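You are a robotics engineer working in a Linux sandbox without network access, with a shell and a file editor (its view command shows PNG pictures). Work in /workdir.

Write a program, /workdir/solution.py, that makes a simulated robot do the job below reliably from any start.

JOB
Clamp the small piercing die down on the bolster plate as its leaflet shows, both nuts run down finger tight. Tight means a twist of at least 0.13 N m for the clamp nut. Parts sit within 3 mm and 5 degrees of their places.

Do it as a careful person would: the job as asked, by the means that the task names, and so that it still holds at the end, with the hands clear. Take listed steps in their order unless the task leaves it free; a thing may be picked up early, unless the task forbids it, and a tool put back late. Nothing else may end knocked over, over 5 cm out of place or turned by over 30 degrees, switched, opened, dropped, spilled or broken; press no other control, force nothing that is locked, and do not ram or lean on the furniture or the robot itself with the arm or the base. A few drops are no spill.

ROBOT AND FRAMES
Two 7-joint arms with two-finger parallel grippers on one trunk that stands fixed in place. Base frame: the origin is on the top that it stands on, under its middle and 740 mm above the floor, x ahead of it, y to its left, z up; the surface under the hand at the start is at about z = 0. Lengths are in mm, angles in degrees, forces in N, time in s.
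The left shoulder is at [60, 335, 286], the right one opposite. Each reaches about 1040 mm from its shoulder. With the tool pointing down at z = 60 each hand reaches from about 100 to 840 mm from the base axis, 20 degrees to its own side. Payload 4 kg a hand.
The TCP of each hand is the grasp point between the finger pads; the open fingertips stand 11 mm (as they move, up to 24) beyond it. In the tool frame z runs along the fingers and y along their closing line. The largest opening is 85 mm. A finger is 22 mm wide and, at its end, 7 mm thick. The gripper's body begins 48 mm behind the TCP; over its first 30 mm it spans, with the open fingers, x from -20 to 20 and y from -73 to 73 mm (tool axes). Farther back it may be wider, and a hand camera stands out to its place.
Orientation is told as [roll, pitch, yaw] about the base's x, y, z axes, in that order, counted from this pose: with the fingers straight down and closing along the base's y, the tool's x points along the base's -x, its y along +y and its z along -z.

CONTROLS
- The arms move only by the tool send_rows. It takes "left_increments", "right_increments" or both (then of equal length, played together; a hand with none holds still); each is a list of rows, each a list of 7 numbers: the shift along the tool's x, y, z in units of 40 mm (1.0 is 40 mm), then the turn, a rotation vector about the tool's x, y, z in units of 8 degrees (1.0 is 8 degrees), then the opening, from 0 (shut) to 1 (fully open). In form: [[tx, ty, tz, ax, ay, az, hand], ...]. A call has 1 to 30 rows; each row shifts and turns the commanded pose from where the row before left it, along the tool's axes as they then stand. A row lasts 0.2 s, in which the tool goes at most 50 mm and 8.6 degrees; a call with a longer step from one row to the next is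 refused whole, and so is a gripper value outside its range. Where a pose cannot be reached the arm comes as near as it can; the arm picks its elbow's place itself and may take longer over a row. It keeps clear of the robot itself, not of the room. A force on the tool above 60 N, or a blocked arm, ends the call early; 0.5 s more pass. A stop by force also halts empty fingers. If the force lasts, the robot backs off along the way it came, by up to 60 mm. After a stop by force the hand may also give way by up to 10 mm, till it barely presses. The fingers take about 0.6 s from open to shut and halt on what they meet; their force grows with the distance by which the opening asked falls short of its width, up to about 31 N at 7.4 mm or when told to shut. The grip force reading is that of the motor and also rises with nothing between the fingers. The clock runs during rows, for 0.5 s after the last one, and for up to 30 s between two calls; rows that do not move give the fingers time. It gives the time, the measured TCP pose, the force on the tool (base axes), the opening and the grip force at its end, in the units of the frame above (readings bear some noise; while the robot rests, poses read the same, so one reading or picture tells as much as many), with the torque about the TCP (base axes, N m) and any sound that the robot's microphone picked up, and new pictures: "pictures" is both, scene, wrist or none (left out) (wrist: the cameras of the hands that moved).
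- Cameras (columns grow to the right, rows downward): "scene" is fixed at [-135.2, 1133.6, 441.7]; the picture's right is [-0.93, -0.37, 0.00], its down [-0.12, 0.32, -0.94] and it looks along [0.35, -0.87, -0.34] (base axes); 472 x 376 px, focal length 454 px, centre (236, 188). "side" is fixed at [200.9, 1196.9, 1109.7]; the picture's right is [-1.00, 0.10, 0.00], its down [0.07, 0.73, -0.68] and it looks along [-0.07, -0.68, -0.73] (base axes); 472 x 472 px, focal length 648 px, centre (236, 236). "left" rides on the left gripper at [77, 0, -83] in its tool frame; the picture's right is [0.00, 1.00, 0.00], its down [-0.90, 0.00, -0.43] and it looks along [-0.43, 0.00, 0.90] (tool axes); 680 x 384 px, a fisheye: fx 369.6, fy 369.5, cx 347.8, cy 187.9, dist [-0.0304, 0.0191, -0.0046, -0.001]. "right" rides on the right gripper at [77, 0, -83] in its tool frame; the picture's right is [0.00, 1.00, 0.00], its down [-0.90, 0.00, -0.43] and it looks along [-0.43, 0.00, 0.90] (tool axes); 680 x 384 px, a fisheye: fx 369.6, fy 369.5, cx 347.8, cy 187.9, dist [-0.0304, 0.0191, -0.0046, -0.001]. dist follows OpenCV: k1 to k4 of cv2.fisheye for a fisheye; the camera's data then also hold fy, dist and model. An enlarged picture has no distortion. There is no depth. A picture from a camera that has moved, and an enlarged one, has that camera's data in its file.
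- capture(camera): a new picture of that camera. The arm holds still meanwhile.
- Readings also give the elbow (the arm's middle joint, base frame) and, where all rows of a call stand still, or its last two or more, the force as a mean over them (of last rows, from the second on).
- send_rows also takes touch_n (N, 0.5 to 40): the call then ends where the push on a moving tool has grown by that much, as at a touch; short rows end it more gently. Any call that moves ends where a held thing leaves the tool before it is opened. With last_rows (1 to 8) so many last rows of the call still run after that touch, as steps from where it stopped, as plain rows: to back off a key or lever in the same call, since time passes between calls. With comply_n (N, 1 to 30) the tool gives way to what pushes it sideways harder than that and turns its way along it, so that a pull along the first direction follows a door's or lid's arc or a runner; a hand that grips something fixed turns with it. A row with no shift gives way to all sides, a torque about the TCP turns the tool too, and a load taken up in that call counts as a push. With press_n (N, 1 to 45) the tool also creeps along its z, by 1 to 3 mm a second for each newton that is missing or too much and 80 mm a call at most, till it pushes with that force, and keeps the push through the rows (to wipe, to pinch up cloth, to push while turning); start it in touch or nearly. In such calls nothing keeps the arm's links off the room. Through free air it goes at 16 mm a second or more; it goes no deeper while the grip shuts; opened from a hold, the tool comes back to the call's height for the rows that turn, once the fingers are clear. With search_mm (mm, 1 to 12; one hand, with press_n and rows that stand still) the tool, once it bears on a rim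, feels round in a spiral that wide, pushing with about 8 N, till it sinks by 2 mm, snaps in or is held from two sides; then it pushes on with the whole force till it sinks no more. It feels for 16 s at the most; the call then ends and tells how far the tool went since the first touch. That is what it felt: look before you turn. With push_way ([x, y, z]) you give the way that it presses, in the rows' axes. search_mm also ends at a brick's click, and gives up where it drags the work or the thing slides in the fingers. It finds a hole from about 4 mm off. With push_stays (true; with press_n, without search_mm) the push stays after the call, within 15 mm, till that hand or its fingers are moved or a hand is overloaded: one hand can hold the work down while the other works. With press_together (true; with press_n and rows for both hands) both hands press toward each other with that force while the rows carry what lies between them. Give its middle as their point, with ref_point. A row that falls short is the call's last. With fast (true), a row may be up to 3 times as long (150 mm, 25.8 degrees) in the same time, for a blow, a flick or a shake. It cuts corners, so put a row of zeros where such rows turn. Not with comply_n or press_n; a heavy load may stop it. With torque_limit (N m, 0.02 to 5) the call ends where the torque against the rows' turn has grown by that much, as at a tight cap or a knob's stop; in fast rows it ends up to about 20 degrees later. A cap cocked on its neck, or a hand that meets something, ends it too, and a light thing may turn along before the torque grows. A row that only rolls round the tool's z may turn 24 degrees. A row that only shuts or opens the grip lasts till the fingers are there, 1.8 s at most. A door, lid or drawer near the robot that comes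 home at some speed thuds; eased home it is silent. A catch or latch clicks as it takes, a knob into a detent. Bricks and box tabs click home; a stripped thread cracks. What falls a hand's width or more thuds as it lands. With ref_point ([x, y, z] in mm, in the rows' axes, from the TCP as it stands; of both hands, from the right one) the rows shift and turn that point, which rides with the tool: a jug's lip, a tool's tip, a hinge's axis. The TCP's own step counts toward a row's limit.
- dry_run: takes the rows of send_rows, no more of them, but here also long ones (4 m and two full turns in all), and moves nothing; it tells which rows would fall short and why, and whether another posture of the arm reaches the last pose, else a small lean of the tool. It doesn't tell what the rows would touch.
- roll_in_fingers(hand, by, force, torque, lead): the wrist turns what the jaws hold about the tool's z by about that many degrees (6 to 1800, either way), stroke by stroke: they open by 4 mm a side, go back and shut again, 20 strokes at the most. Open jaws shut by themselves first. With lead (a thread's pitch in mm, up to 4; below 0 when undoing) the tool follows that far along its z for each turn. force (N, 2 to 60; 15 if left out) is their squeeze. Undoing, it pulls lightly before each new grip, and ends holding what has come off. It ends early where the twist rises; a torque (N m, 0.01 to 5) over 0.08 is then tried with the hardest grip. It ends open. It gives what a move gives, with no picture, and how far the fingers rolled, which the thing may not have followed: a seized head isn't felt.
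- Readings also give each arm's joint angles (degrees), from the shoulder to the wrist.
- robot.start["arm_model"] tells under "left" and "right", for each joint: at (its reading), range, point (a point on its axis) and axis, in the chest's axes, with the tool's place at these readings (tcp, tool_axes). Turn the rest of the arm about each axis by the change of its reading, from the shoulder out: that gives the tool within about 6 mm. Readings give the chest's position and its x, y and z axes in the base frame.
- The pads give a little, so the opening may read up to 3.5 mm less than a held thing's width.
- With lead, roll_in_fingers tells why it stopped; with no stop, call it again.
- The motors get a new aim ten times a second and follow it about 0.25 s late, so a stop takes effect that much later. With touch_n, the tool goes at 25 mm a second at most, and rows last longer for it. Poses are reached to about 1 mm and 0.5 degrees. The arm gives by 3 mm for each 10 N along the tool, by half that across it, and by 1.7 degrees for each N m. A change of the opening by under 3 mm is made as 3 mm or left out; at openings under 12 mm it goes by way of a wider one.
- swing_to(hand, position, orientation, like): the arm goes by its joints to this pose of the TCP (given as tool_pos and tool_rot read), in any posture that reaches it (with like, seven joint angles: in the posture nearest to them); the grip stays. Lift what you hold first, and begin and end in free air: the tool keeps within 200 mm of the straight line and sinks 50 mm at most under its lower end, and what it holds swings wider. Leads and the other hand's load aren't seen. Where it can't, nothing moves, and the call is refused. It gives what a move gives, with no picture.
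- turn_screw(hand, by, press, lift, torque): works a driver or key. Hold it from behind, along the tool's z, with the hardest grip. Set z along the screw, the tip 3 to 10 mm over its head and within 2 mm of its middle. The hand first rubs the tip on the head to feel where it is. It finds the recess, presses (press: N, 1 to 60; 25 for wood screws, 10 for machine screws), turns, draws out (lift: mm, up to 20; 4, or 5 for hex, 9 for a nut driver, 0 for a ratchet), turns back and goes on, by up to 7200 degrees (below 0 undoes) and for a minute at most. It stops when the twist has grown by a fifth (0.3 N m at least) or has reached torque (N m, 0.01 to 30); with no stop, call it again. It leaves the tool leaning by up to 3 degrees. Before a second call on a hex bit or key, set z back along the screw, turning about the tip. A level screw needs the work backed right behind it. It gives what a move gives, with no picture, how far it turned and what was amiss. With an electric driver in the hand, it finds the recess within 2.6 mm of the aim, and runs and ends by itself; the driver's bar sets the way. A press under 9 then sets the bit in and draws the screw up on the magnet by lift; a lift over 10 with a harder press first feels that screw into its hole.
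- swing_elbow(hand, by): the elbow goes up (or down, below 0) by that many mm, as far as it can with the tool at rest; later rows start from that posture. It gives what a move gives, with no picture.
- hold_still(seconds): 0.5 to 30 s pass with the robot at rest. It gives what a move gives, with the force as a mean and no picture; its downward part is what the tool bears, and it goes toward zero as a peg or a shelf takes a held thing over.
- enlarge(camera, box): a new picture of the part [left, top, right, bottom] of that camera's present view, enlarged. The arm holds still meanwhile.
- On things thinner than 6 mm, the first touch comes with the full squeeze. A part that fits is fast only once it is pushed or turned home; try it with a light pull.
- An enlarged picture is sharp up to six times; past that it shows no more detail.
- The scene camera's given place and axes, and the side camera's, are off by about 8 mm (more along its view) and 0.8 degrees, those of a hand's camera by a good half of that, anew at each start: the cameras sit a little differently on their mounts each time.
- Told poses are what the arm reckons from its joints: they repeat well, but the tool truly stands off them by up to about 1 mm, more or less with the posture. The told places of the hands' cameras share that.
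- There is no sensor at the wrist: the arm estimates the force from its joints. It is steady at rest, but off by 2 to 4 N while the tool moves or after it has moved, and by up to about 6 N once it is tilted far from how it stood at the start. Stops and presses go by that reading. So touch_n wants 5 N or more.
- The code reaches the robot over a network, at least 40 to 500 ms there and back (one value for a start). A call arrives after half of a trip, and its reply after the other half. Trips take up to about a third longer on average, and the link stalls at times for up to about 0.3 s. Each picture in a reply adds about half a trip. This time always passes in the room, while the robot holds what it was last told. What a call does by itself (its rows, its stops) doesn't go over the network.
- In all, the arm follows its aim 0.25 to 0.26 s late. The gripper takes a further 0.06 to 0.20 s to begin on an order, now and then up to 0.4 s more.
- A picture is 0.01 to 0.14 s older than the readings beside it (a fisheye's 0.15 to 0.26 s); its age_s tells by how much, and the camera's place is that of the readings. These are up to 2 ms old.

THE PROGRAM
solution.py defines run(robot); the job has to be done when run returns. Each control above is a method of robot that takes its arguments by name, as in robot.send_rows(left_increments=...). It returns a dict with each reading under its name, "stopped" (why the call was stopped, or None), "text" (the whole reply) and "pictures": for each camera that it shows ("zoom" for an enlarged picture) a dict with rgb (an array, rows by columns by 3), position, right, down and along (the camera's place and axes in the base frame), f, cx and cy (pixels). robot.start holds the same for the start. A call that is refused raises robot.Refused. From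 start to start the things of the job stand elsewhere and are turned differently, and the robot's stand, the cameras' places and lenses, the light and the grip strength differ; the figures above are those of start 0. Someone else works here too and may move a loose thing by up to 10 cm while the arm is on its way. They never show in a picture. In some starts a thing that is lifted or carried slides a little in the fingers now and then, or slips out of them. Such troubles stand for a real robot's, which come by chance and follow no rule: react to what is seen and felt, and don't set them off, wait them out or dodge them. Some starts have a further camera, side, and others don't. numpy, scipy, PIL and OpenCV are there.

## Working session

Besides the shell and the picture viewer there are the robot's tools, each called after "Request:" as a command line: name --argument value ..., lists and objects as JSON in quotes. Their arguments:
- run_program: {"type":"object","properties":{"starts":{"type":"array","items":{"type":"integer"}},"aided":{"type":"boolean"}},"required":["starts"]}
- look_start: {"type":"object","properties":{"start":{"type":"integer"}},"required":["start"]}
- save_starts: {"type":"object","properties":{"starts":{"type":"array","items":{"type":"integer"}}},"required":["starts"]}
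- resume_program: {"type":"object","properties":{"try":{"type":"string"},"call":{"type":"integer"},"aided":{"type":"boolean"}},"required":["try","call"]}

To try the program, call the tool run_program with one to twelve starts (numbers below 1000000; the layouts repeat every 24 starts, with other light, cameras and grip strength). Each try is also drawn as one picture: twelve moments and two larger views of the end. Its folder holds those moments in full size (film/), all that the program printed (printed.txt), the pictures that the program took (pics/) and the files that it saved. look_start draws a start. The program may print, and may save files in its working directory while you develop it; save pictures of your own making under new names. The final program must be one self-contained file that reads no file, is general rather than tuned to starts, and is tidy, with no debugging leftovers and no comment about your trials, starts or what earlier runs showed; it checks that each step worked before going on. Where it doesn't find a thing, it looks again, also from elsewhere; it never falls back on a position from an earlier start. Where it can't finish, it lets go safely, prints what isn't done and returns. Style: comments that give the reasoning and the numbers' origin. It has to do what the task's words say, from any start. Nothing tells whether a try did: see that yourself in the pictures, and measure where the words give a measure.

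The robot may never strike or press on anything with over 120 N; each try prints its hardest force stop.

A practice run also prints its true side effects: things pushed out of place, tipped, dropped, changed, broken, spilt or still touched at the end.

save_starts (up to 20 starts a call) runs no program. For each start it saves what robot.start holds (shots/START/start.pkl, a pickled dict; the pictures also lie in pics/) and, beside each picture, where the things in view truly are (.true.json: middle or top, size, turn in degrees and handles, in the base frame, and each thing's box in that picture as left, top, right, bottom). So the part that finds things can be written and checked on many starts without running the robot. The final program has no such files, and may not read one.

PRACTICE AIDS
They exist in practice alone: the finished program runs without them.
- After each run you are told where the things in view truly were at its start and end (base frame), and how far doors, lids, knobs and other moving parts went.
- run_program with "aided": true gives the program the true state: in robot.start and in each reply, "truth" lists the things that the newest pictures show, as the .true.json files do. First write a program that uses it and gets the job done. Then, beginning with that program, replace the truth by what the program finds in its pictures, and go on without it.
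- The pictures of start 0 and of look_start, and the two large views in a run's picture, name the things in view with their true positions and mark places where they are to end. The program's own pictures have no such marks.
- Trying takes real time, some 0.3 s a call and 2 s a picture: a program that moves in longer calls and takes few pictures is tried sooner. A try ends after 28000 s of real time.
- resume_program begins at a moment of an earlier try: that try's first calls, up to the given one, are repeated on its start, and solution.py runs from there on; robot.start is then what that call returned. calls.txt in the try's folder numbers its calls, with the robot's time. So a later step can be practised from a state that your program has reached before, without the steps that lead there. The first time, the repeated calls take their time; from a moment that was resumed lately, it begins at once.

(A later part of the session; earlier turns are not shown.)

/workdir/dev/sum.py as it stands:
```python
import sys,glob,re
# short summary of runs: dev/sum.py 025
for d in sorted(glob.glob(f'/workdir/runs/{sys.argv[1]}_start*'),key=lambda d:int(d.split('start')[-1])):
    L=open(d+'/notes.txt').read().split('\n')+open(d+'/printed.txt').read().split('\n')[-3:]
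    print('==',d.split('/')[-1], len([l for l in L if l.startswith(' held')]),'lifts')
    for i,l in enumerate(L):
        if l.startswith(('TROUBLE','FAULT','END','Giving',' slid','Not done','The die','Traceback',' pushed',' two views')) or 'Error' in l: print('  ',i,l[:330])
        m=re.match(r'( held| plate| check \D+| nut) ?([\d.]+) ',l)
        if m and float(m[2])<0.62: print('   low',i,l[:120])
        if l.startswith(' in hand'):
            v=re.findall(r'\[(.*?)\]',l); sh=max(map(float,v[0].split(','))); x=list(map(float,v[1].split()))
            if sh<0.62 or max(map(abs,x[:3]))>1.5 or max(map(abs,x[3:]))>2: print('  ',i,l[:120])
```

Request:
run_program --starts '[9,10,11]' --aided true

```text
start 9: the program ran to its end; ended at 2072 s after 1079 calls; force stops 0; side effects: none; picture: runs/037_start9/film.png
truly, at the start (base frame, mm): piercing die middle [194.0, 385.0, 15.0], turned 105.0 degrees; riser block middle [312.0, 628.0, 13.0], turned -36.0 degrees; heel block middle [436.0, 500.0, 19.0], turned -80.0 degrees; hairpin strap middle [187.0, 171.0, 6.0], turned 105.0 degrees; clamp washer middle [423.0, -11.0, 15.0], turned -120.0 degrees; riser block middle [462.0, 226.0, 13.0], turned -7.0 degrees; heel block middle [552.0, 481.0, 19.0], turned 118.0 degrees; hairpin strap middle [116.0, -1.0, 6.0], turned -174.0 degrees; clamp washer middle [396.0, -57.0, 15.0], turned -120.0 degrees; clamp nut middle [243.0, 81.0, 9.0], turned 27.0 degrees; clamp nut middle [147.0, 76.0, 9.0], turned -140.0 degrees; washer rest middle [409.0, -34.0, 6.0], turned -120.0 degrees; clamping leaflet middle [618.0, 150.0, 133.0], turned -93.0 degrees; light switch rocker middle [734.0, 500.0, 503.0], turned to 7.0 degrees (shut -7.0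, open 7.0); trial blank middle [331.0, -255.0, 40.0], turned -90.0 degrees; blank stand middle [346.0, -255.0, 20.0], turned -90.0 degrees
truly, at the end (base frame, mm): piercing die middle [346.0, 220.0, 65.0], turned 90.0 degrees; riser block middle [346.0, 256.0, 37.0], turned 90.0 degrees; heel block middle [346.0, 360.0, 43.0], turned 101.0 degrees; hairpin strap middle [347.0, 119.0, 68.0], turned -90.0 degrees; clamp washer middle [346.0, 302.0, 77.0], turned -39.0 degrees; riser block middle [346.0, 184.0, 37.0], turned -90.0 degrees; heel block middle [345.0, 80.0, 43.0], turned -95.0 degrees; hairpin strap middle [347.0, 322.0, 68.0], turned 90.0 degrees; clamp washer middle [346.0, 139.0, 77.0], turned -39.0 degrees; clamp nut middle [346.0, 138.0, 89.0], turned 106.0 degrees; clamp nut middle [346.0, 302.0, 89.0], turned 46.0 degrees; die insert middle [226.0, -745.0, 7.0], turned 90.0 degrees; die insert middle [226.0, -315.0, 7.0], turned -90.0 degrees; trial blank middle [331.0, -255.0, 40.0], turned -90.0 degrees; stripper bar middle [361.0, -790.0, 5.0], turned 0.0 degrees; die leaflet middle [630.0, -530.0, 133.0], turned -90.0 degrees
truly, parts that move: light switch rocker turns from -7 (shut) to 7 (open) degrees: 7 at the start, 7 to 7 on the way, 7 at the end
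Trying again: the riser block has slipped out of the fingers.
Trying again: the riser block has slipped out of the fingers.
Trying again: the riser block has slipped out of the fingers.
Trying again: the heel block has slipped out of the fingers.
Trying again: the heel block has slipped out of the fingers.
Trying again: the heel block has slipped out of the fingers.
Trying again: the clamp washer has slipped out of the fingers.
Trying again: the clamp washer has slipped out of the fingers.
Trying again: the clamp nut has slipped out of the fingers.
The die is clamped: all parts are at their places and both nuts are tight.

start 10: the program ran to its end; ended at 1880 s after 914 calls; force stops 0; side effects: none; picture: runs/037_start10/film.png
truly, at the start (base frame, mm): piercing die middle [212.0, 455.0, 15.0], turned 58.0 degrees; riser block middle [581.0, 503.0, 13.0], turned -141.0 degrees; heel block middle [194.0, 204.0, 19.0], turned -94.0 degrees; hairpin strap middle [389.0, -57.0, 6.0], turned -90.0 degrees; clamp washer middle [205.0, 6.0, 15.0], turned -117.0 degrees; riser block middle [456.0, 418.0, 13.0], turned 154.0 degrees; heel block middle [405.0, 566.0, 19.0], turned 18.0 degrees; hairpin strap middle [149.0, 106.0, 6.0], turned -13.0 degrees; clamp washer middle [181.0, -42.0, 15.0], turned -117.0 degrees; clamp nut middle [344.0, -103.0, 9.0], turned -178.0 degrees; clamp nut middle [433.0, 38.0, 9.0], turned -56.0 degrees; washer rest middle [193.0, -18.0, 6.0], turned -117.0 degrees; clamping leaflet middle [633.0, 184.0, 133.0], turned -90.0 degrees; light switch rocker middle [734.0, 500.0, 503.0], turned to 7.0 degrees (shut -7.0, open 7.0); trial blank middle [331.0, -255.0, 40.0], turned -90.0 degrees; blank stand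 middle [346.0, -255.0, 20.0], turned -90.0 degrees
truly, at the end (base frame, mm): piercing die middle [346.0, 220.0, 65.0], turned 90.0 degrees; riser block middle [346.0, 184.0, 37.0], turned 90.0 degrees; heel block middle [348.0, 81.0, 43.0], turned -124.0 degrees; hairpin strap middle [347.0, 322.0, 68.0], turned 90.0 degrees; clamp washer middle [346.0, 137.0, 77.0], turned -24.0 degrees; riser block middle [346.0, 256.0, 37.0], turned -90.0 degrees; heel block middle [346.0, 360.0, 43.0], turned -124.0 degrees; hairpin strap middle [346.0, 118.0, 68.0], turned -90.0 degrees; clamp washer middle [346.0, 303.0, 77.0], turned -26.0 degrees; clamp nut middle [346.0, 138.0, 89.0], turned -134.0 degrees; clamp nut middle [346.0, 302.0, 89.0], turned -15.0 degrees; die insert middle [226.0, -745.0, 7.0], turned 90.0 degrees; die insert middle [226.0, -315.0, 7.0], turned -90.0 degrees; trial blank middle [331.0, -255.0, 40.0], turned -90.0 degrees; stripper bar middle [361.0, -790.0, 5.0], turned 0.0 degrees; die leaflet middle [630.0, -530.0, 133.0], turned -90.0 degrees
truly, parts that move: light switch rocker turns from -7 (shut) to 7 (open) degrees: 7 at the start, 7 to 7 on the way, 7 at the end
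Trying again: the heel block has slipped out of the fingers.
Trying again: the hairpin strap has slipped out of the fingers.
Trying again: the clamp washer has slipped out of the fingers.
Trying again: the clamp washer has slipped out of the fingers.
Trying again: the clamp nut has slipped out of the fingers.
The die is clamped: all parts are at their places and both nuts are tight.

start 11: the program ran to its end; ended at 2885 s after 1536 calls; force stops 0; side effects: none; picture: runs/037_start11/film.png
truly, at the start (base frame, mm): piercing die middle [558.0, 573.0, 15.0], turned 128.0 degrees; riser block middle [234.0, 166.0, 13.0], turned 54.0 degrees; heel block middle [362.0, 512.0, 19.0], turned 134.0 degrees; hairpin strap middle [386.0, -96.0, 6.0], turned 56.0 degrees; clamp washer middle [168.0, 9.0, 15.0], turned -66.0 degrees; riser block middle [190.0, 418.0, 13.0], turned 87.0 degrees; heel block middle [214.0, 287.0, 19.0], turned 105.0 degrees; hairpin strap middle [529.0, -89.0, 6.0], turned 139.0 degrees; clamp washer middle [190.0, -41.0, 15.0], turned -66.0 degrees; clamp nut middle [227.0, 68.0, 9.0], turned 138.0 degrees; clamp nut middle [144.0, 176.0, 9.0], turned 2.0 degrees; clamping leaflet middle [600.0, 208.0, 133.0], turned -89.0 degrees; washer rest middle [179.0, -16.0, 6.0], turned -66.0 degrees; trial blank middle [331.0, -255.0, 40.0], turned -90.0 degrees; blank stand middle [346.0, -255.0, 20.0], turned -90.0 degrees; die insert middle [226.0, -235.0, 7.0], turned 90.0 degrees
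truly, at the end (base frame, mm): piercing die middle [346.0, 220.0, 65.0], turned 90.0 degrees; riser block middle [346.0, 257.0, 37.0], turned 90.0 degrees; heel block middle [346.0, 361.0, 43.0], turned -46.0 degrees; hairpin strap middle [346.0, 322.0, 68.0], turned 90.0 degrees; clamp washer middle [346.0, 138.0, 77.0], turned -30.0 degrees; riser block middle [346.0, 185.0, 37.0], turned 90.0 degrees; heel block middle [346.0, 81.0, 43.0], turned 75.0 degrees; hairpin strap middle [346.0, 118.0, 68.0], turned -90.0 degrees; clamp washer middle [345.0, 302.0, 77.0], turned 31.0 degrees; clamp nut middle [346.0, 302.0, 89.0], turned -76.0 degrees; clamp nut middle [346.0, 138.0, 89.0], turned 46.0 degrees; die insert middle [226.0, -745.0, 7.0], turned 90.0 degrees; die insert middle [226.0, -315.0, 7.0], turned -90.0 degrees; trial blank middle [331.0, -255.0, 40.0], turned -90.0 degrees; stripper bar middle [361.0, -790.0, 5.0], turned 0.0 degrees; die leaflet middle [630.0, -530.0, 133.0], turned -90.0 degrees
Trying again: the riser block has slipped out of the fingers.
Trying again: the hairpin strap has slipped out of the fingers.
Trying again: the hairpin strap has slipped out of the fingers.
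Trying again: the hairpin strap has slipped out of the fingers.
Trying again: the hairpin strap has slipped out of the fingers.
Trying again: the hairpin strap has slipped out of the fingers.
Trying again: the clamp washer has slipped out of the fingers.
Trying again: the clamp washer has slipped out of the fingers.
Trying again: the clamp nut has slipped out of the fingers.
Trying again: the clamp nut has slipped out of the fingers.
Trying again: the clamp nut has slipped out of the fingers.
Trying again: the clamp nut has slipped out of the fingers.
Trying again: the clamp nut has slipped out of the fingers.
The die is clamped: all parts are at their places and both nuts are tight.
```

```bash
cd /workdir; python3 dev/sum.py 037 | cut -c1-300
```

```text
== 037_start9 22 lifts
   15  two views False [0.76, 0.75, 0.76] [194.11 385.69  -0.23  -0.15  -0.09 104.53]
   23 TROUBLE the riser block has slipped out of the fingers 231.9 [462.5 225.8  71.7] stopped in row 3 (left hand): the held thing left the tool; the commanded pose is now the measured one [{'centre': [312.0, 628.0, 13.0], 'yaw': -36.0, 'tilt': 0, 'foot_top_z': [0.0, 26.0]}, {'centre': [441.0, 213.
   26  two views False [0.31, 0.27, 0.27] [441.31 211.9   17.32   7.26   3.67  88.99]
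   27  two views True [0.78, 0.69, 0.84] [440.32 213.98  -1.01   2.16  -2.72  88.05]
   35 TROUBLE the riser block has slipped out of the fingers 287.6 [261.3 -62.4  46.3] stopped in row 9 (left hand): the held thing left the tool; the commanded pose is now the measured one [{'centre': [312.0, 628.0, 13.0], 'yaw': -36.0, 'tilt': 0, 'foot_top_z': [0.0, 26.0]}, {'centre': [262.0, -89.
   38  two views False [0.42, 0.3, 0.3] [261.37 -87.27  -7.61   4.51  -0.45  98.1 ]
   39  two views True [0.7, 0.72, 0.73] [259.4  -87.82  -2.84   4.93   2.47  98.07]
   56 TROUBLE the riser block has slipped out of the fingers 400.3 [198.9 -79.  122.4] stopped in row 6 (left hand): the held thing left the tool; the commanded pose is now the measured one [{'centre': [312.0, 628.0, 13.0], 'yaw': -36.0, 'tilt': 0, 'foot_top_z': [0.0, 26.0]}, {'centre': [191.0, -91.
   59  two views False [0.73, 0.74, 0.75] [190.83 -90.31  -0.87   0.24  -0.18 105.01]
   60  two views True [0.54, 0.48, 0.43] [190.08 -90.61   3.22   5.08   8.57 105.01]
   68  in hand [0.9, 0.85, 0.85, 0.11, 0.07] [ 0.    0.06 -1.65 -0.   -0.04 -0.06] 68.0
   103 FAULT tilt heel block [436.1 507.3  81.7]
   104 TROUBLE the heel block has slipped out of the fingers 614.1 [436.1 507.1  81.6] None [{'centre': [437.0, 484.0, 19.0], 'yaw': -85.0, 'tilt': 0, 'foot_top_z': [0.0, 38.0]}, {'centre': [552.0, 481.0, 19.0], 'yaw': 118.0, 'tilt': 0, 'foot_top_z': [0.0, 38.0]}]
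   107  two views False [0.97, 0.96, 0.94] [436.73 484.24   0.53   0.03  -0.11   0.01]
   108  two views True [0.29, 0.28, 0.29] [431.83 481.4   -2.68   1.9    0.2   17.52]
   116 FAULT lift heel block [436.  484.7  84.5]
   117 TROUBLE the heel block has slipped out of the fingers 653.1 [436.  484.7  84.2] None [{'centre': [436.0, 485.0, 19.0], 'yaw': -79.0, 'tilt': 0, 'foot_top_z': [0.0, 38.0]}, {'centre': [552.0, 481.0, 19.0], 'yaw': 118.0, 'tilt': 0, 'foot_top_z': [0.0, 38.0]}]
   120  two views False [0.95, 0.95, 0.95] [436.   484.55   0.12  -0.02  -0.03   0.01]
   121  two views True [0.31, 0.3, 0.3] [446.28 493.78   2.02   0.65   0.18  35.65]
   141 FAULT lift heel block [551.5 480.2  83.8]
   142 TROUBLE the heel block has slipped out of the fingers 753.8 [551.7 480.   83.9] None [{'centre': [346.0, 360.0, 43.0], 'yaw': 101.0, 'tilt': 0, 'foot_top_z': [24.0, 62.0]}, {'centre': [530.0, 493.0, 19.0], 'yaw': 114.0, 'tilt': 0, 'foot_top_z': [0.0, 38.0]}]
   145  two views False [0.95, 0.95, 0.97] [530.49 493.52   0.45   0.21  -0.05   0.  ]
   146  two views True [0.24, 0.23, 0.22] [544.2  503.53  -2.15   3.57   0.84  32.55]
   189 FAULT lift clamp washer [395.9 -57.6  80.2]
   190 TROUBLE the clamp washer has slipped out of the fingers 1035.7 [395.9 -57.6  79.9] None [{'centre': [423.0, -11.0, 15.0], 'yaw': -120.0, 'tilt': 0, 'foot_top_z': [12.0, 18.0]}, {'centre': [397.0, -61.0, 15.0], 'yaw': -123.0, 'tilt': 0, 'foot_top_z': [12.0, 18.0]}]
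   192  two views False [0.82, 0.83, 0.49, 0.82] [397.26 -60.98  11.66  -0.11  -0.85   0.  ]
   218 FAULT lift clamp washer [397.7 -61.6  80.9]
   219 TROUBLE the clamp washer has slipped out of the fingers 1152.7 [397.6 -61.6  80.5] None [{'centre': [346.0, 302.0, 77.0], 'yaw': -39.0, 'tilt': 0, 'foot_top_z': [74.0, 80.0]}, {'centre': [397.0, -62.0, 15.0], 'yaw': -126.0, 'tilt': 0, 'foot_top_z': [12.0, 18.0]}]
   221  two views False [0.91, 0.9, 0.44, 0.91] [397.43 -61.78  11.64   0.53   0.33   0.  ]
   256 FAULT tilt clamp nut [239.6  73.1  77.1]
   257 TROUBLE the clamp nut has slipped out of the fingers 1342.7 [239.6  73.1  77. ] None [{'centre': [275.0, 135.0, 9.0], 'yaw': -73.0, 'tilt': 180, 'foot_top_z': [0.0, 18.0]}, {'centre': [147.0, 76.0, 9.0], 'yaw': -140.0, 'tilt': 0, 'foot_top_z': [0.0, 18.0]}]
   260  two views False [0.32, 0.51, 0.52] [274.39 132.72 -13.72  -3.32  -4.66   2.45]
   322 END [('block', 345, 80, 43, -95, 0), ('block', 346, 184, 37, -90, 180), ('block', 346, 256, 37, 90, 0), ('block', 346, 360, 43, 101, 0), ('die', 346, 220, 65, 90, 0), ('nut', 346, 138, 89, 106, 180), ('nut', 346, 302, 89, 46, 0), ('strap', 347, 119, 68, -90, 0), ('strap', 347, 322, 68, 90, 0)
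   325 The die is clamped: all parts are at their places and both nuts are tight.
== 037_start10 17 lifts
   15  two views False [0.78, 0.79, 0.79] [212.98 455.09   0.04  -0.04  -0.19  57.55]
   58 FAULT carry heel block [392.4 523.9 157.5]
   59 TROUBLE the heel block has slipped out of the fingers 424.8 [392.  523.4 157.8] None [{'centre': [194.0, 204.0, 19.0], 'yaw': -94.0, 'tilt': 0, 'foot_top_z': [0.0, 38.0]}, {'centre': [363.0, 565.0, 18.0], 'yaw': 36.0, 'tilt': 90, 'foot_top_z': [-7.0, 43.0]}]
   62  two views False [0.31, 0.25, 0.24] [364.17 560.57 -10.71  -0.84   4.82   0.  ]
   63  two views True [0.8, 0.8, 0.8] [363.01 564.94   0.36  -0.07  -0.01  35.36]
   114 FAULT hover hairpin strap [345.8 118.6 139.5]
   115 TROUBLE the hairpin strap has slipped out of the fingers 771.2 [346.  118.7 139.1] None [{'centre': [347.0, 322.0, 68.0], 'yaw': 90.0, 'tilt': 0, 'foot_top_z': [62.0, 74.0]}, {'centre': [345.0, 118.0, 68.0], 'yaw': -90.0, 'tilt': 0, 'foot_top_z': [62.0, 74.0]}]
   117  two views False [0.89, 0.87, 0.28, 0.73, 0.82] [345.42 118.1   62.73   0.4   -0.14 -89.99]
   131  slid None [ 0.08  0.7   0.58 -0.05 -0.08 -0.39]
   155 FAULT tilt clamp washer [205.4   6.7  81.2]
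   156 TROUBLE the clamp washer has slipped out of the fingers 972.2 [205.3   6.8  81. ] None [{'centre': [205.0, 7.0, 15.0], 'yaw': -125.0, 'tilt': 0, 'foot_top_z': [12.0, 18.0]}, {'centre': [346.0, 303.0, 77.0], 'yaw': -26.0, 'tilt': 0, 'foot_top_z': [74.0, 80.0]}]
   158  two views False [0.83, 0.84, 0.32, 0.76] [205.52   6.33  12.99  -2.16  -2.38   0.  ]
   173 FAULT hover clamp washer [345.5 138.1 131.6]
   174 TROUBLE the clamp washer has slipped out of the fingers 1057.1 [345.7 138.  131.8] None [{'centre': [346.0, 138.0, 77.0], 'yaw': -24.0, 'tilt': 0, 'foot_top_z': [74.0, 80.0]}, {'centre': [346.0, 303.0, 77.0], 'yaw': -26.0, 'tilt': 0, 'foot_top_z': [74.0, 80.0]}]
   176  two views False [0.96, 0.96, 0.97, 0.56, 0.26] [345.71 137.56  74.29   0.64   0.05   0.  ]
   192  slid None [ 0.13 -0.67  0.25 -0.31 -0.32 -0.05]
   210 TROUBLE the clamp nut has slipped out of the fingers 1228.8 [432.1  37.9 111.2] stopped in row 5 (left hand): the held thing left the tool; the commanded pose is now the measured one [{'centre': [344.0, -103.0, 9.0], 'yaw': -178.0, 'tilt': 0, 'foot_top_z': [0.0, 18.0]}, {'centre': [378.0, 15.
   224  two views False [0.94, 0.94, 0.94] [377.76  14.87   0.11   0.13   0.27  20.83]
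   225  two views True [0.55, 0.49, 0.48] [377.03  14.7   -5.06  -1.62   1.   140.98]
   266 END [('block', 346, 184, 37, 90, 0), ('block', 346, 256, 37, -90, 0), ('block', 346, 360, 43, -124, 180), ('block', 348, 81, 43, -124, 0), ('die', 346, 220, 65, 90, 0), ('nut', 346, 138, 89, -134, 0), ('nut', 346, 302, 89, -15, 180), ('strap', 346, 118, 68, -90, 0), ('strap', 347, 322, 68, 90
   269 The die is clamped: all parts are at their places and both nuts are tight.
== 037_start11 26 lifts
   15  two views False [0.77, 0.76, 0.76] [558.11 574.11  -0.63  -0.29  -0.44 128.51]
   35 FAULT lift riser block [189.3 413.5  73.1]
   36 TROUBLE the riser block has slipped out of the fingers 302.6 [189.3 413.6  73.3] None [{'centre': [346.0, 257.0, 37.0], 'yaw': 90.0, 'tilt': 0, 'foot_top_z': [24.0, 50.0]}, {'centre': [190.0, 417.0, 13.0], 'yaw': 85.0, 'tilt': 0, 'foot_top_z': [0.0, 26.0]}]
   39  two views False [0.58, 0.77, 0.63] [189.09 414.22  -2.27   1.06  11.94 174.62]
   40  two views True [0.64, 0.26, 0.26] [189.31 413.8   10.82   1.9   10.56 174.63]
   59  in hand [0.89, 0.84, 0.84, 0.84, 0.51] [ 0.13 -0.09 -5.25 -0.08 -0.49  0.08] 49.9
   94 FAULT tilt hairpin strap [ 381.1 -103.5   73.6]
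   95 TROUBLE the hairpin strap has slipped out of the fingers 689.3 [ 381.4 -103.4   73.6] None [{'centre': [377.0, -89.0, 6.0], 'yaw': 72.0, 'tilt': 0, 'foot_top_z': [0.0, 12.0]}, {'centre': [529.0, -89.0, 6.0], 'yaw': 139.0, 'tilt': 0, 'foot_top_z': [0.0, 12.0]}]
   97  two views False [0.73, 0.73, 0.73] [377.64 -89.06   0.54  -0.25  -0.19  72.12]
   108 FAULT tilt hairpin strap [374.9 -96.8  74.5]
   109 TROUBLE the hairpin strap has slipped out of the fingers 765.4 [375.  -96.7  74.5] None [{'centre': [366.0, -81.0, 6.0], 'yaw': 79.0, 'tilt': 0, 'foot_top_z': [0.0, 12.0]}, {'centre': [529.0, -89.0, 6.0], 'yaw': 139.0, 'tilt': 0, 'foot_top_z': [0.0, 12.0]}]
   111  two views False [0.73, 0.68, 0.21] [370.94 -81.63   9.67  -7.46  -6.11  79.53]
   122 FAULT tilt hairpin strap [365.2 -89.4  75.1]
   123 TROUBLE the hairpin strap has slipped out of the fingers 840.0 [365.2 -89.3  75. ] None [{'centre': [367.0, -81.0, 6.0], 'yaw': 72.0, 'tilt': 0, 'foot_top_z': [0.0, 12.0]}, {'centre': [529.0, -89.0, 6.0], 'yaw': 139.0, 'tilt': 0, 'foot_top_z': [0.0, 12.0]}]
   125  two views False [0.72, 0.58, 0.58] [363.69 -78.47  -7.12  11.35   7.61  71.98]
   136 FAULT lift hairpin strap [367.4 -80.3  75.5]
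   137 TROUBLE the hairpin strap has slipped out of the fingers 912.1 [367.6 -80.2  75.6] None [{'centre': [374.0, -82.0, 6.0], 'yaw': 69.0, 'tilt': 0, 'foot_top_z': [0.0, 12.0]}, {'centre': [529.0, -89.0, 6.0], 'yaw': 139.0, 'tilt': 0, 'foot_top_z': [0.0, 12.0]}]
   139  two views False [0.77, 0.78, 0.78] [374.48 -82.19   0.75  -1.06  -0.61  68.72]
   150 FAULT hover hairpin strap [346.2 323.4 135.1]
   151 TROUBLE the hairpin strap has slipped out of the fingers 996.8 [346.4 323.3 135.2] None [{'centre': [346.0, 322.0, 68.0], 'yaw': 90.0, 'tilt': 0, 'foot_top_z': [62.0, 74.0]}, {'centre': [529.0, -89.0, 6.0], 'yaw': 139.0, 'tilt': 0, 'foot_top_z': [0.0, 12.0]}]
   153  two views False [0.82, 0.82, 0.24, 0.68, 0.81] [346.34 322.1   62.2    0.12   0.09  89.95]
   165  slid None [-0.3  -0.22  0.46  0.15  0.11 -0.11]
   187 FAULT tilt clamp washer [164.6   4.   78.3]
   188 TROUBLE the clamp washer has slipped out of the fingers 1176.4 [164.6   4.1  78.3] None [{'centre': [153.0, 46.0, 3.0], 'yaw': 122.0, 'tilt': 180, 'foot_top_z': [0.0, 6.0]}, {'centre': [190.0, -39.0, 15.0], 'yaw': -64.0, 'tilt': 0, 'foot_top_z': [12.0, 18.0]}]
   190  two views False [0.86, 0.85, 0.81, 0.44] [152.92  46.77  -1.06   0.29   0.05   0.  ]
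   216 FAULT hover clamp washer [346.3 138.2 136.8]
   217 TROUBLE the clamp washer has slipped out of the fingers 1335.5 [346.3 138.1 136.5] None [{'centre': [346.0, 138.0, 77.0], 'yaw': -31.0, 'tilt': 180, 'foot_top_z': [74.0, 80.0]}, {'centre': [345.0, 302.0, 77.0], 'yaw': 31.0, 'tilt': 0, 'foot_top_z': [74.0, 80.0]}]
   219  two views False [0.95, 0.95, 0.94, 0.58, 0.32] [345.91 138.52  74.72  -0.32   0.3    0.  ]
   235  slid None [ 0.25 -0.72  0.07 -0.26  0.19  0.07]
   253 FAULT tilt clamp nut [221.4  62.   76.7]
   254 TROUBLE the clamp nut has slipped out of the fingers 1539.3 [221.4  62.1  76.6] None [{'centre': [273.0, 122.0, 9.0], 'yaw': 148.0, 'tilt': 180, 'foot_top_z': [0.0, 18.0]}, {'centre': [144.0, 176.0, 9.0], 'yaw': 2.0, 'tilt': 0, 'foot_top_z': [0.0, 18.0]}]
   257  two views False [0.65, 0.81, 0.85] [272.45 122.15  -5.28  -0.74  -0.88  58.03]
   273 FAULT carry clamp nut [ 333.6 -147.5  150.6]
   274 TROUBLE the clamp nut has slipped out of the fingers 1645.6 [ 333.6 -147.2  150.4] None [{'centre': [273.0, 122.0, 9.0], 'yaw': 148.0, 'tilt': 180, 'foot_top_z': [0.0, 18.0]}, {'centre': [334.0, -151.0, 9.0], 'yaw': -109.0, 'tilt': 0, 'foot_top_z': [0.0, 18.0]}]
   277  two views False [0.93, 0.92, 0.92] [ 334.48 -149.77   -0.45    0.     -0.04   40.93]
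   278  two views True [0.49, 0.46, 0.42] [ 338.69 -147.81    9.32   -2.25   -7.01   32.99]
   294 FAULT lift clamp nut [273.3 123.   78.7]
   295 TROUBLE the clamp nut has slipped out of the fingers 1746.9 [273.2 123.   78.3] None []
   298  two views False [0.96, 0.96, 0.79] [273.05 122.7   -1.07  -0.56  -0.8   54.73]
   299  two views True [0.51, 0.45, 0.41] [274.33 121.61  -7.42  -0.83  -0.14 115.62]
   low 314  held 0.59 [ 0.26 -0.23  0.02  0.    0.    0.01]
   315  in hand [0.57, 0.37, 0.26, 0.08, 0.16] [-0.13  0.22 -0.08  0.58  0.33 -0.  ] 18.9
   332 FAULT lift clamp nut [180.1 140.7  78.4]
   333 TROUBLE the clamp nut has slipped out of the fingers 2015.4 [180.  140.6  78. ] None [{'centre': [180.0, 140.0, 9.0], 'yaw': 133.0, 'tilt': 180, 'foot_top_z': [0.0, 18.0]}, {'centre': [334.0, -151.0, 9.0], 'yaw': -109.0, 'tilt': 0, 'foot_top_z': [0.0, 18.0]}]
   336  two views False [0.92, 0.92, 0.92] [180.6  140.88  -0.7    0.12  -0.17  42.46]
   337  two views True [0.49, 0.5, 0.41] [180.86 145.31  12.84  -3.05  -3.11  78.82]
   353 FAULT lift clamp nut [180.  141.4  79.1]
   354 TROUBLE the clamp nut has slipped out of the fingers 2133.4 [179.9 141.3  78.7] None [{'centre': [180.0, 141.0, 9.0], 'yaw': 129.0, 'tilt': 180, 'foot_top_z': [0.0, 18.0]}, {'centre': [334.0, -151.0, 9.0], 'yaw': -109.0, 'tilt': 0, 'foot_top_z': [0.0, 18.0]}]
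   357  two views False [0.95, 0.96, 0.94] [180.56 141.87  -0.6   -0.05  -0.39  38.92]
   358  two views True [0.52, 0.53, 0.48] [180.76 146.06   9.71  -1.34  -1.43  82.58]
   374  in hand [0.85, 0.8, 0.48, 0.37, 0.18] [-0.09  0.28 -2.05 -0.23 -0.15 -0.01] 18.9
   420 END [('block', 346, 81, 43, 75, 0), ('block', 346, 185, 37, 90, 0), ('block', 346, 257, 37, 90, 0), ('block', 346, 361, 43, -46, 0), ('die', 346, 220, 65, 90, 0), ('nut', 346, 138, 89, 46, 0), ('nut', 346, 302, 89, -76, 180), ('strap', 346, 118, 68, -90, 0), ('strap', 346, 322, 68, 90, 0), ('
   423 The die is clamped: all parts are at their places and both nuts are tight.
```

```bash
cd /workdir && sed -n '17,72p' runs/037_start9/notes.txt | cut -c1-150; echo; grep -n "check heel\|FAULT" runs/037_start10/notes.txt | cut -c1-120; sed -n '110,122p' runs/037_start11/notes.txt | cut -c1-150; grep -h " check" runs/03[47]*/notes.txt | python3 -c "
import sys,re,numpy as np,collections
D=collections.defaultdict(list)
for l in sys.stdin:
    m=re.match(r' check (\D+) ([\d.]+) \[(.*)\]',l); v=list(map(float,m[3].split())); D[m[1]].append((float(m[2]),np.hypot(*v[:2]),abs(v[5])))
for k,v in D.items(): v=np.array(v); print(k,len(v),'share min',v[:,0].min(),'dist',np.percentile(v[:,1],[50,90,100]).round(2),'ang',v[:,2].max())"
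```

```text
PLAN riser block left transfer 0 0.0 68 0 0 0.0 [461.68 225.98  -0.  ] [346.22 256.29  24.05]
spot riser block False [np.float64(-0.00018267707669750166)] [0.95, 0.42, 0.4] [0.88, 0.49, 0.51]
spot riser block True [np.float64(-0.00018267707669750166)] [0.73, 0.53, 0.45] [0.38, 0.21, 0.09]
PLAN riser block left transfer 0 0.0 68 0 0 0.0 [461.95 226.11  -0.  ] [346.22 256.29  24.05]
 down None [-0.19 -0.36 -0.08 -0.   -0.1  -0.03] [ 0.6  0.1 -0.2]
 grip 68.0 68 [ 0.75 -0.08 -0.28 -0.3   0.3  -0.03] [0.5 0.1 1. ]
 held 0.98 [ 0.01  0.76  0.17  0.   -0.    0.27]
TROUBLE the riser block has slipped out of the fingers 231.9 [462.5 225.8  71.7] stopped in row 3 (left hand): the held thing left the tool; the comma
spot riser block False [0] [0.37, 0.36, 0.35] [0.15, 0.37, 0.18]
spot riser block True [0] [0.92, 0.63, 0.45] [0.91, 0.15, 0.17]
 two views False [0.31, 0.27, 0.27] [441.31 211.9   17.32   7.26   3.67  88.99]
 two views True [0.78, 0.69, 0.84] [440.32 213.98  -1.01   2.16  -2.72  88.05]
PLAN riser block left by_way_of_bench 0 1.53 68.0 0 0 0.0 [440.68 213.31   0.  ] [260. -60.   0.]
spot riser block False [np.float64(0.0001414960517873709)] [0.37, 0.35, 0.35] [0.19]
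spot riser block True [np.float64(0.0001414960517873709)] [0.89, 0.51, 0.4] [0.98, 0.16, 0.44]
PLAN riser block left by_way_of_bench 0 1.53 68.0 0 0 0.0 [440.67 213.2   -0.  ] [260. -60.   0.]
 down None [-0.18 -0.4  -0.18 -0.1  -0.3   0.21] [ 0.6  0.8 -0.6]
 grip 68.0 68.0 [-0.07  0.3  -0.18 -0.2   0.1  -0.09] [ 0.1 -1.1 -0.8]
 held 0.98 [ 0.05 -0.15  0.24 -0.   -0.   -0.01]
TROUBLE the riser block has slipped out of the fingers 287.6 [261.3 -62.4  46.3] stopped in row 9 (left hand): the held thing left the tool; the comma
spot riser block False [0] [0.37, 0.32, 0.31] [0.34]
spot riser block True [0] [0.96, 0.42, 0.39] [0.54, 0.41, 0.37]
 two views False [0.42, 0.3, 0.3] [261.37 -87.27  -7.61   4.51  -0.45  98.1 ]
 two views True [0.7, 0.72, 0.73] [259.4  -87.82  -2.84   4.93   2.47  98.07]
PLAN riser block left transfer 0 1.52 68.0 -45 0 2.65 [261.59 -87.9   -0.  ] [200. -80.   0.]
spot riser block False [np.float64(-0.00015923109486237763)] [0.32, 0.29, 0.24] []
spot riser block True [np.float64(-0.00015923109486237763)] [0.92, 0.48, 0.47] [0.96, 0.08, 0.14]
PLAN riser block left transfer 0 1.52 68.0 -45 0 2.65 [261.52 -88.55  -0.  ] [200. -80.   0.]
 down None [ 0.28  0.24  0.14  0.15 -0.    0.05] [1.1 0.3 1.1]
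 grip 68.0 68.0 [-0.31  0.45 -0.55  0.15 -0.    0.05] [0.1 0.5 1.3]
 held 0.97 [-0.14 -0.56  0.16 -0.   -0.   -0.22]
 in hand [0.97, 0.93, 0.62, 0.51, 0.32] [ 0.02  0.03 -0.2   0.09  0.01 -0.15] 68.0
 put False 0.08 [-0.14 -0.57  2.73 -0.08 -0.3  -0.05] [-0.1 -0.3 -3.4]
PLAN riser block left transfer 0 0.0 68 0 0 0.0 [200. -80.   0.] [346.22 256.29  24.05]
spot riser block False [np.float64(0.0)] [0.88, 0.4, 0.35] [0.91, 0.54, 0.55]
spot riser block True [np.float64(0.0)] [0.68, 0.35, 0.3] [0.37, 0.1]
PLAN riser block left transfer 0 0.0 68 0 0 0.0 [199.22 -79.41  -0.  ] [346.22 256.29  24.05]
 down None [-0.01  0.39 -0.28  0.1  -0.   -0.33] [1.  0.  0.8]
 grip 68.0 68 [-0.22 -0.01 -0.28 -0.    0.1   0.17] [ 1.2 -0.2  2.6]
 held 0.98 [-0.09  0.24 -0.01 -0.    0.    0.21]
TROUBLE the riser block has slipped out of the fingers 400.3 [198.9 -79.  122.4] stopped in row 6 (left hand): the held thing left the tool; the comma
spot riser block False [0] [0.98, 0.43, 0.42] [0.55, 0.23, 0.25]
spot riser block True [0] [0.8, 0.39, 0.34] [0.63, 0.55]
 two views False [0.73, 0.74, 0.75] [190.83 -90.31  -0.87   0.24  -0.18 105.01]
 two views True [0.54, 0.48, 0.43] [190.08 -90.61   3.22   5.08   8.57 105.01]
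PLAN riser block left transfer 0 0.0 68 0 0 0.0 [312.53 627.39  -0.  ] [346.22 256.29  24.05]
spot riser block False [np.float64(-5.432179477615762e-05)] [0.97, 0.42, 0.38] [0.89, 0.49, 0.52]
spot riser block True [np.float64(-5.432179477615762e-05)] [0.71, 0.48, 0.34] [0.35, 0.26]
PLAN riser block left transfer 0 0.0 68 0 0 0.0 [312.32 627.78  -0.  ] [346.22 256.29  24.05]
 down None [0.59 0.09 0.12 0.1  0.3  0.03] [ 0.9 -1.3 -0.6]
 grip 68.0 68 [ 0.6  -0.91  0.72 -0.4  -0.3   0.13] [-0.1 -0.8 -0.1]
 held 0.96 [ 0.   -0.65 -0.05 -0.    0.    0.4 ]
 in hand [0.9, 0.85, 0.85, 0.11, 0.07] [ 0.    0.06 -1.65 -0.   -0.04 -0.06] 68.0
 plate 0.93 [-0.31 -0.13 -0.38] [ 0.08 -0.01 -0.15]
 put True 0.52 [ 0.09 -0.21  0.52  0.2   0.24  0.37] [ 0.6 -0.8 -2.4]
 plate 0.87 [ 0.09 -0.21  0.09] [ 0.08 -0.03 -0.14]

59:FAULT carry heel block [392.4 523.9 157.5]
85: check heel block 0.94 [ 0.13  0.49 -0.    0.   -0.    0.  ]
97: check heel block 0.94 [ 1.    1.11  0.    0.   -0.   -0.01]
115:FAULT hover hairpin strap [345.8 118.6 139.5]
120: check heel block 0.97 [ 0.01  0.26  0.   -0.    0.   -0.  ]
122: check heel block 0.93 [ 1.02  1.48  0.   -0.   -0.   -0.  ]
156:FAULT tilt clamp washer [205.4   6.7  81.2]
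161: check heel block 0.93 [ 0.17  0.64  0.   -0.    0.   -0.  ]
163: check heel block 0.96 [ 0.99  1.53  0.   -0.   -0.   -0.  ]
174:FAULT hover clamp washer [345.5 138.1 131.6]
179: check heel block 0.91 [ 0.11  0.55  0.   -0.    0.   -0.  ]
181: check heel block 0.92 [ 1.1   1.43  0.   -0.   -0.   -0.  ]
197: check heel block 0.91 [ 0.06  0.52  0.   -0.    0.   -0.  ]
199: check heel block 0.93 [ 1.02  1.53  0.   -0.   -0.   -0.  ]
215: check heel block 0.93 [ 0.14  0.35  0.   -0.    0.   -0.  ]
217: check heel block 0.93 [ 1.06  1.29  0.   -0.   -0.   -0.  ]
245: check heel block 0.96 [ 0.94  1.05  0.   -0.   -0.   -0.  ]
TROUBLE the hairpin strap has slipped out of the fingers 765.4 [375.  -96.7  74.5] None [{'centre': [366.0, -81.0, 6.0], 'yaw': 79.0, 'tilt': 0, 'foot
spot hairpin strap False [0] [0.92, 0.73, 0.63] [0.6, 0.49, 0.45]
 two views False [0.73, 0.68, 0.21] [370.94 -81.63   9.67  -7.46  -6.11  79.53]
 plate 0.84 [-0.4  -0.46 -0.95] [-0.02 -0.02  0.21]
 check heel block 0.98 [-0.77 -0.48  0.   -0.    0.   -0.01]
 plate 0.9 [ 0.52 -0.8  -0.1 ] [ 0.04 -0.01  0.22]
 check heel block 0.98 [-0.31  0.77  0.    0.   -0.   -0.  ]
PLAN hairpin strap left transfer 0 0.0 34 0 0 0.0 [366.86 -80.9    0.86] [346.07 322.99  62.08]
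spot hairpin strap False [np.float64(0.8558644404012039)] [0.91, 0.71, 0.63] [0.97, 0.81, 0.78]
PLAN hairpin strap left transfer 0 0.0 34 0 0 0.0 [366.43 -81.01   0.86] [346.07 322.99  62.08]
 down None [ 0.5   0.04  0.41  0.2   0.1  -0.04] [ 0.1 -1.9  1. ]
 grip 34.0 34 [-0.39 -0.41 -0.19 -0.3   0.1  -0.04] [-1.2 -1.6  0.2]
 held 0.76 [-0.5   0.05 -0.44 -0.   -0.    0.08]
riser block 10 share min 0.86 dist [0.63 0.76 0.87] ang 0.3
piercing die 5 share min 0.79 dist [0.54 0.7  0.76] ang 0.25
heel block 68 share min 0.91 dist [0.74 1.23 1.84] ang 0.01
hairpin strap 56 share min 0.73 dist [0.6  1.39 1.52] ang 0.35
clamp washer 10 share min 0.94 dist [0.62 0.94 1.2 ] ang 0.0
```

```bash
cd /workdir && sed -n '86,97p' runs/037_start10/notes.txt | cut -c1-150; grep -h calibrate runs/037_start10/notes.txt; sed -n '257,262p' runs/037_start9/notes.txt | cut -c1-150;  sed -n '300,330p' runs/037_start11/notes.txt | grep -v "check\|plate" | cut -c1-150
```

```text
PLAN heel block right transfer 0 0.5 36 0 0 0.0 [193.48 203.94  -0.  ] [346.51  80.15  23.9 ]
spot heel block False [np.float64(-0.0005642743402951567)] [0.98, 0.25, 0.11] [0.91]
spot heel block True [np.float64(-0.0005642743402951567)] [0.35, 0.28, 0.17] [0.37]
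PLAN heel block right transfer 0 0.0 36 0 0 0.0 [193.98 203.89  -0.  ] [346.51  80.15  23.9 ]
 down None [-0.39  0.22 -0.17 -0.1  -0.    0.  ] [-0.7 -0.2  0.7]
 grip 36.0 36 [ 0.61  0.02 -0.07  0.5   0.3   0.  ] [-0.8 -0.2  0.1]
 held 0.96 [-0.14 -1.19  0.03 -0.   -0.    0.  ]
 in hand [0.89, 0.84, 0.36, 0.35, 0.29] [ 0.13 -0.07 -0.02 -0.03 -0.2   0.  ] 36.0
 plate 0.9 [-0.09 -0.42  0.32] [ 0.02 -0.01 -0.09]
 put True -0.21 [ 0.5   0.94 -0.21  0.25 -0.16 -0.01] [-0.1  0.9 -2.6]
 plate 0.85 [-0.72 -0.06 -0.41] [ 0.02 -0.   -0.  ]
 check heel block 0.94 [ 1.    1.11  0.    0.   -0.   -0.01]
calibrate left [-2.5  -2.49  7.46 -0.09 -0.08  0.04] [346.07 220.15   0.04  -0.04  -0.08  89.79] 0.87
calibrate right [ 5.54 -0.52 -2.47  0.06  0.07 -0.02] [345.93 220.16  -0.01   0.04  -0.02  90.24] 0.88
FAULT tilt clamp nut [239.6  73.1  77.1]
TROUBLE the clamp nut has slipped out of the fingers 1342.7 [239.6  73.1  77. ] None [{'centre': [275.0, 135.0, 9.0], 'yaw': -73.0, 'tilt': 180, 'foot
spot clamp nut False [0] [0.37, 0.2, 0.19] [0.24]
spot clamp nut True [0] [0.29, 0.24, 0.21] []
 two views False [0.32, 0.51, 0.52] [274.39 132.72 -13.72  -3.32  -4.66   2.45]
 plate 0.93 [-0.27  0.18 -0.86] [-0.03  0.01 -0.14]
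 two views True [0.51, 0.45, 0.41] [274.33 121.61  -7.42  -0.83  -0.14 115.62]
PLAN clamp nut right by_way_of_bench 0 3.97 19.0 0 0.0 0.0 [272.82 122.72  -1.22] [180. 140.   0.]
spot clamp nut False [np.float64(-1.216891935889846)] [0.95, 0.21, 0.18] [0.91]
spot clamp nut True [np.float64(-1.216891935889846)] [0.55, 0.36, 0.32] [0.64]
PLAN clamp nut right by_way_of_bench 0 2.63 19.0 0 0.0 0.0 [272.45 122.29  -1.22] [180. 140.   0.]
 down None [-0.36  0.07 -0.17 -0.2   0.1  -0.18] [ 2.1 -1.   0.3]
 grip 18.9 19.0 [ 0.52 -0.2   0.13 -0.1   0.1  -0.18] [ 0.4  0.6 -0.9]
 held 0.59 [ 0.26 -0.23  0.02  0.    0.    0.01]
 in hand [0.57, 0.37, 0.26, 0.08, 0.16] [-0.13  0.22 -0.08  0.58  0.33 -0.  ] 18.9
 put True -0.83 [ 0.47 -0.14 -0.83  0.25 -0.08  0.26] [ 0.3 -2.1  2.5]
PLAN clamp nut right transfer 0 1.5 19.0 0 0.0 0.0 [180. 140.   0.] [346.03 302.97  80.05]
spot clamp nut False [np.float64(0.0)] [0.97, 0.24, 0.15] [0.97]
spot clamp nut True [np.float64(0.0)] [0.53, 0.38, 0.34] [0.66]
PLAN clamp nut right transfer 0 1.0 19.0 0 0.0 0.0 [179.58 140.67   0.  ] [346.03 302.97  80.05]
 down None [-0.26 -0.11  0.35 -0.1  -0.2  -0.21] [ 0.3 -0.9  0.7]
```

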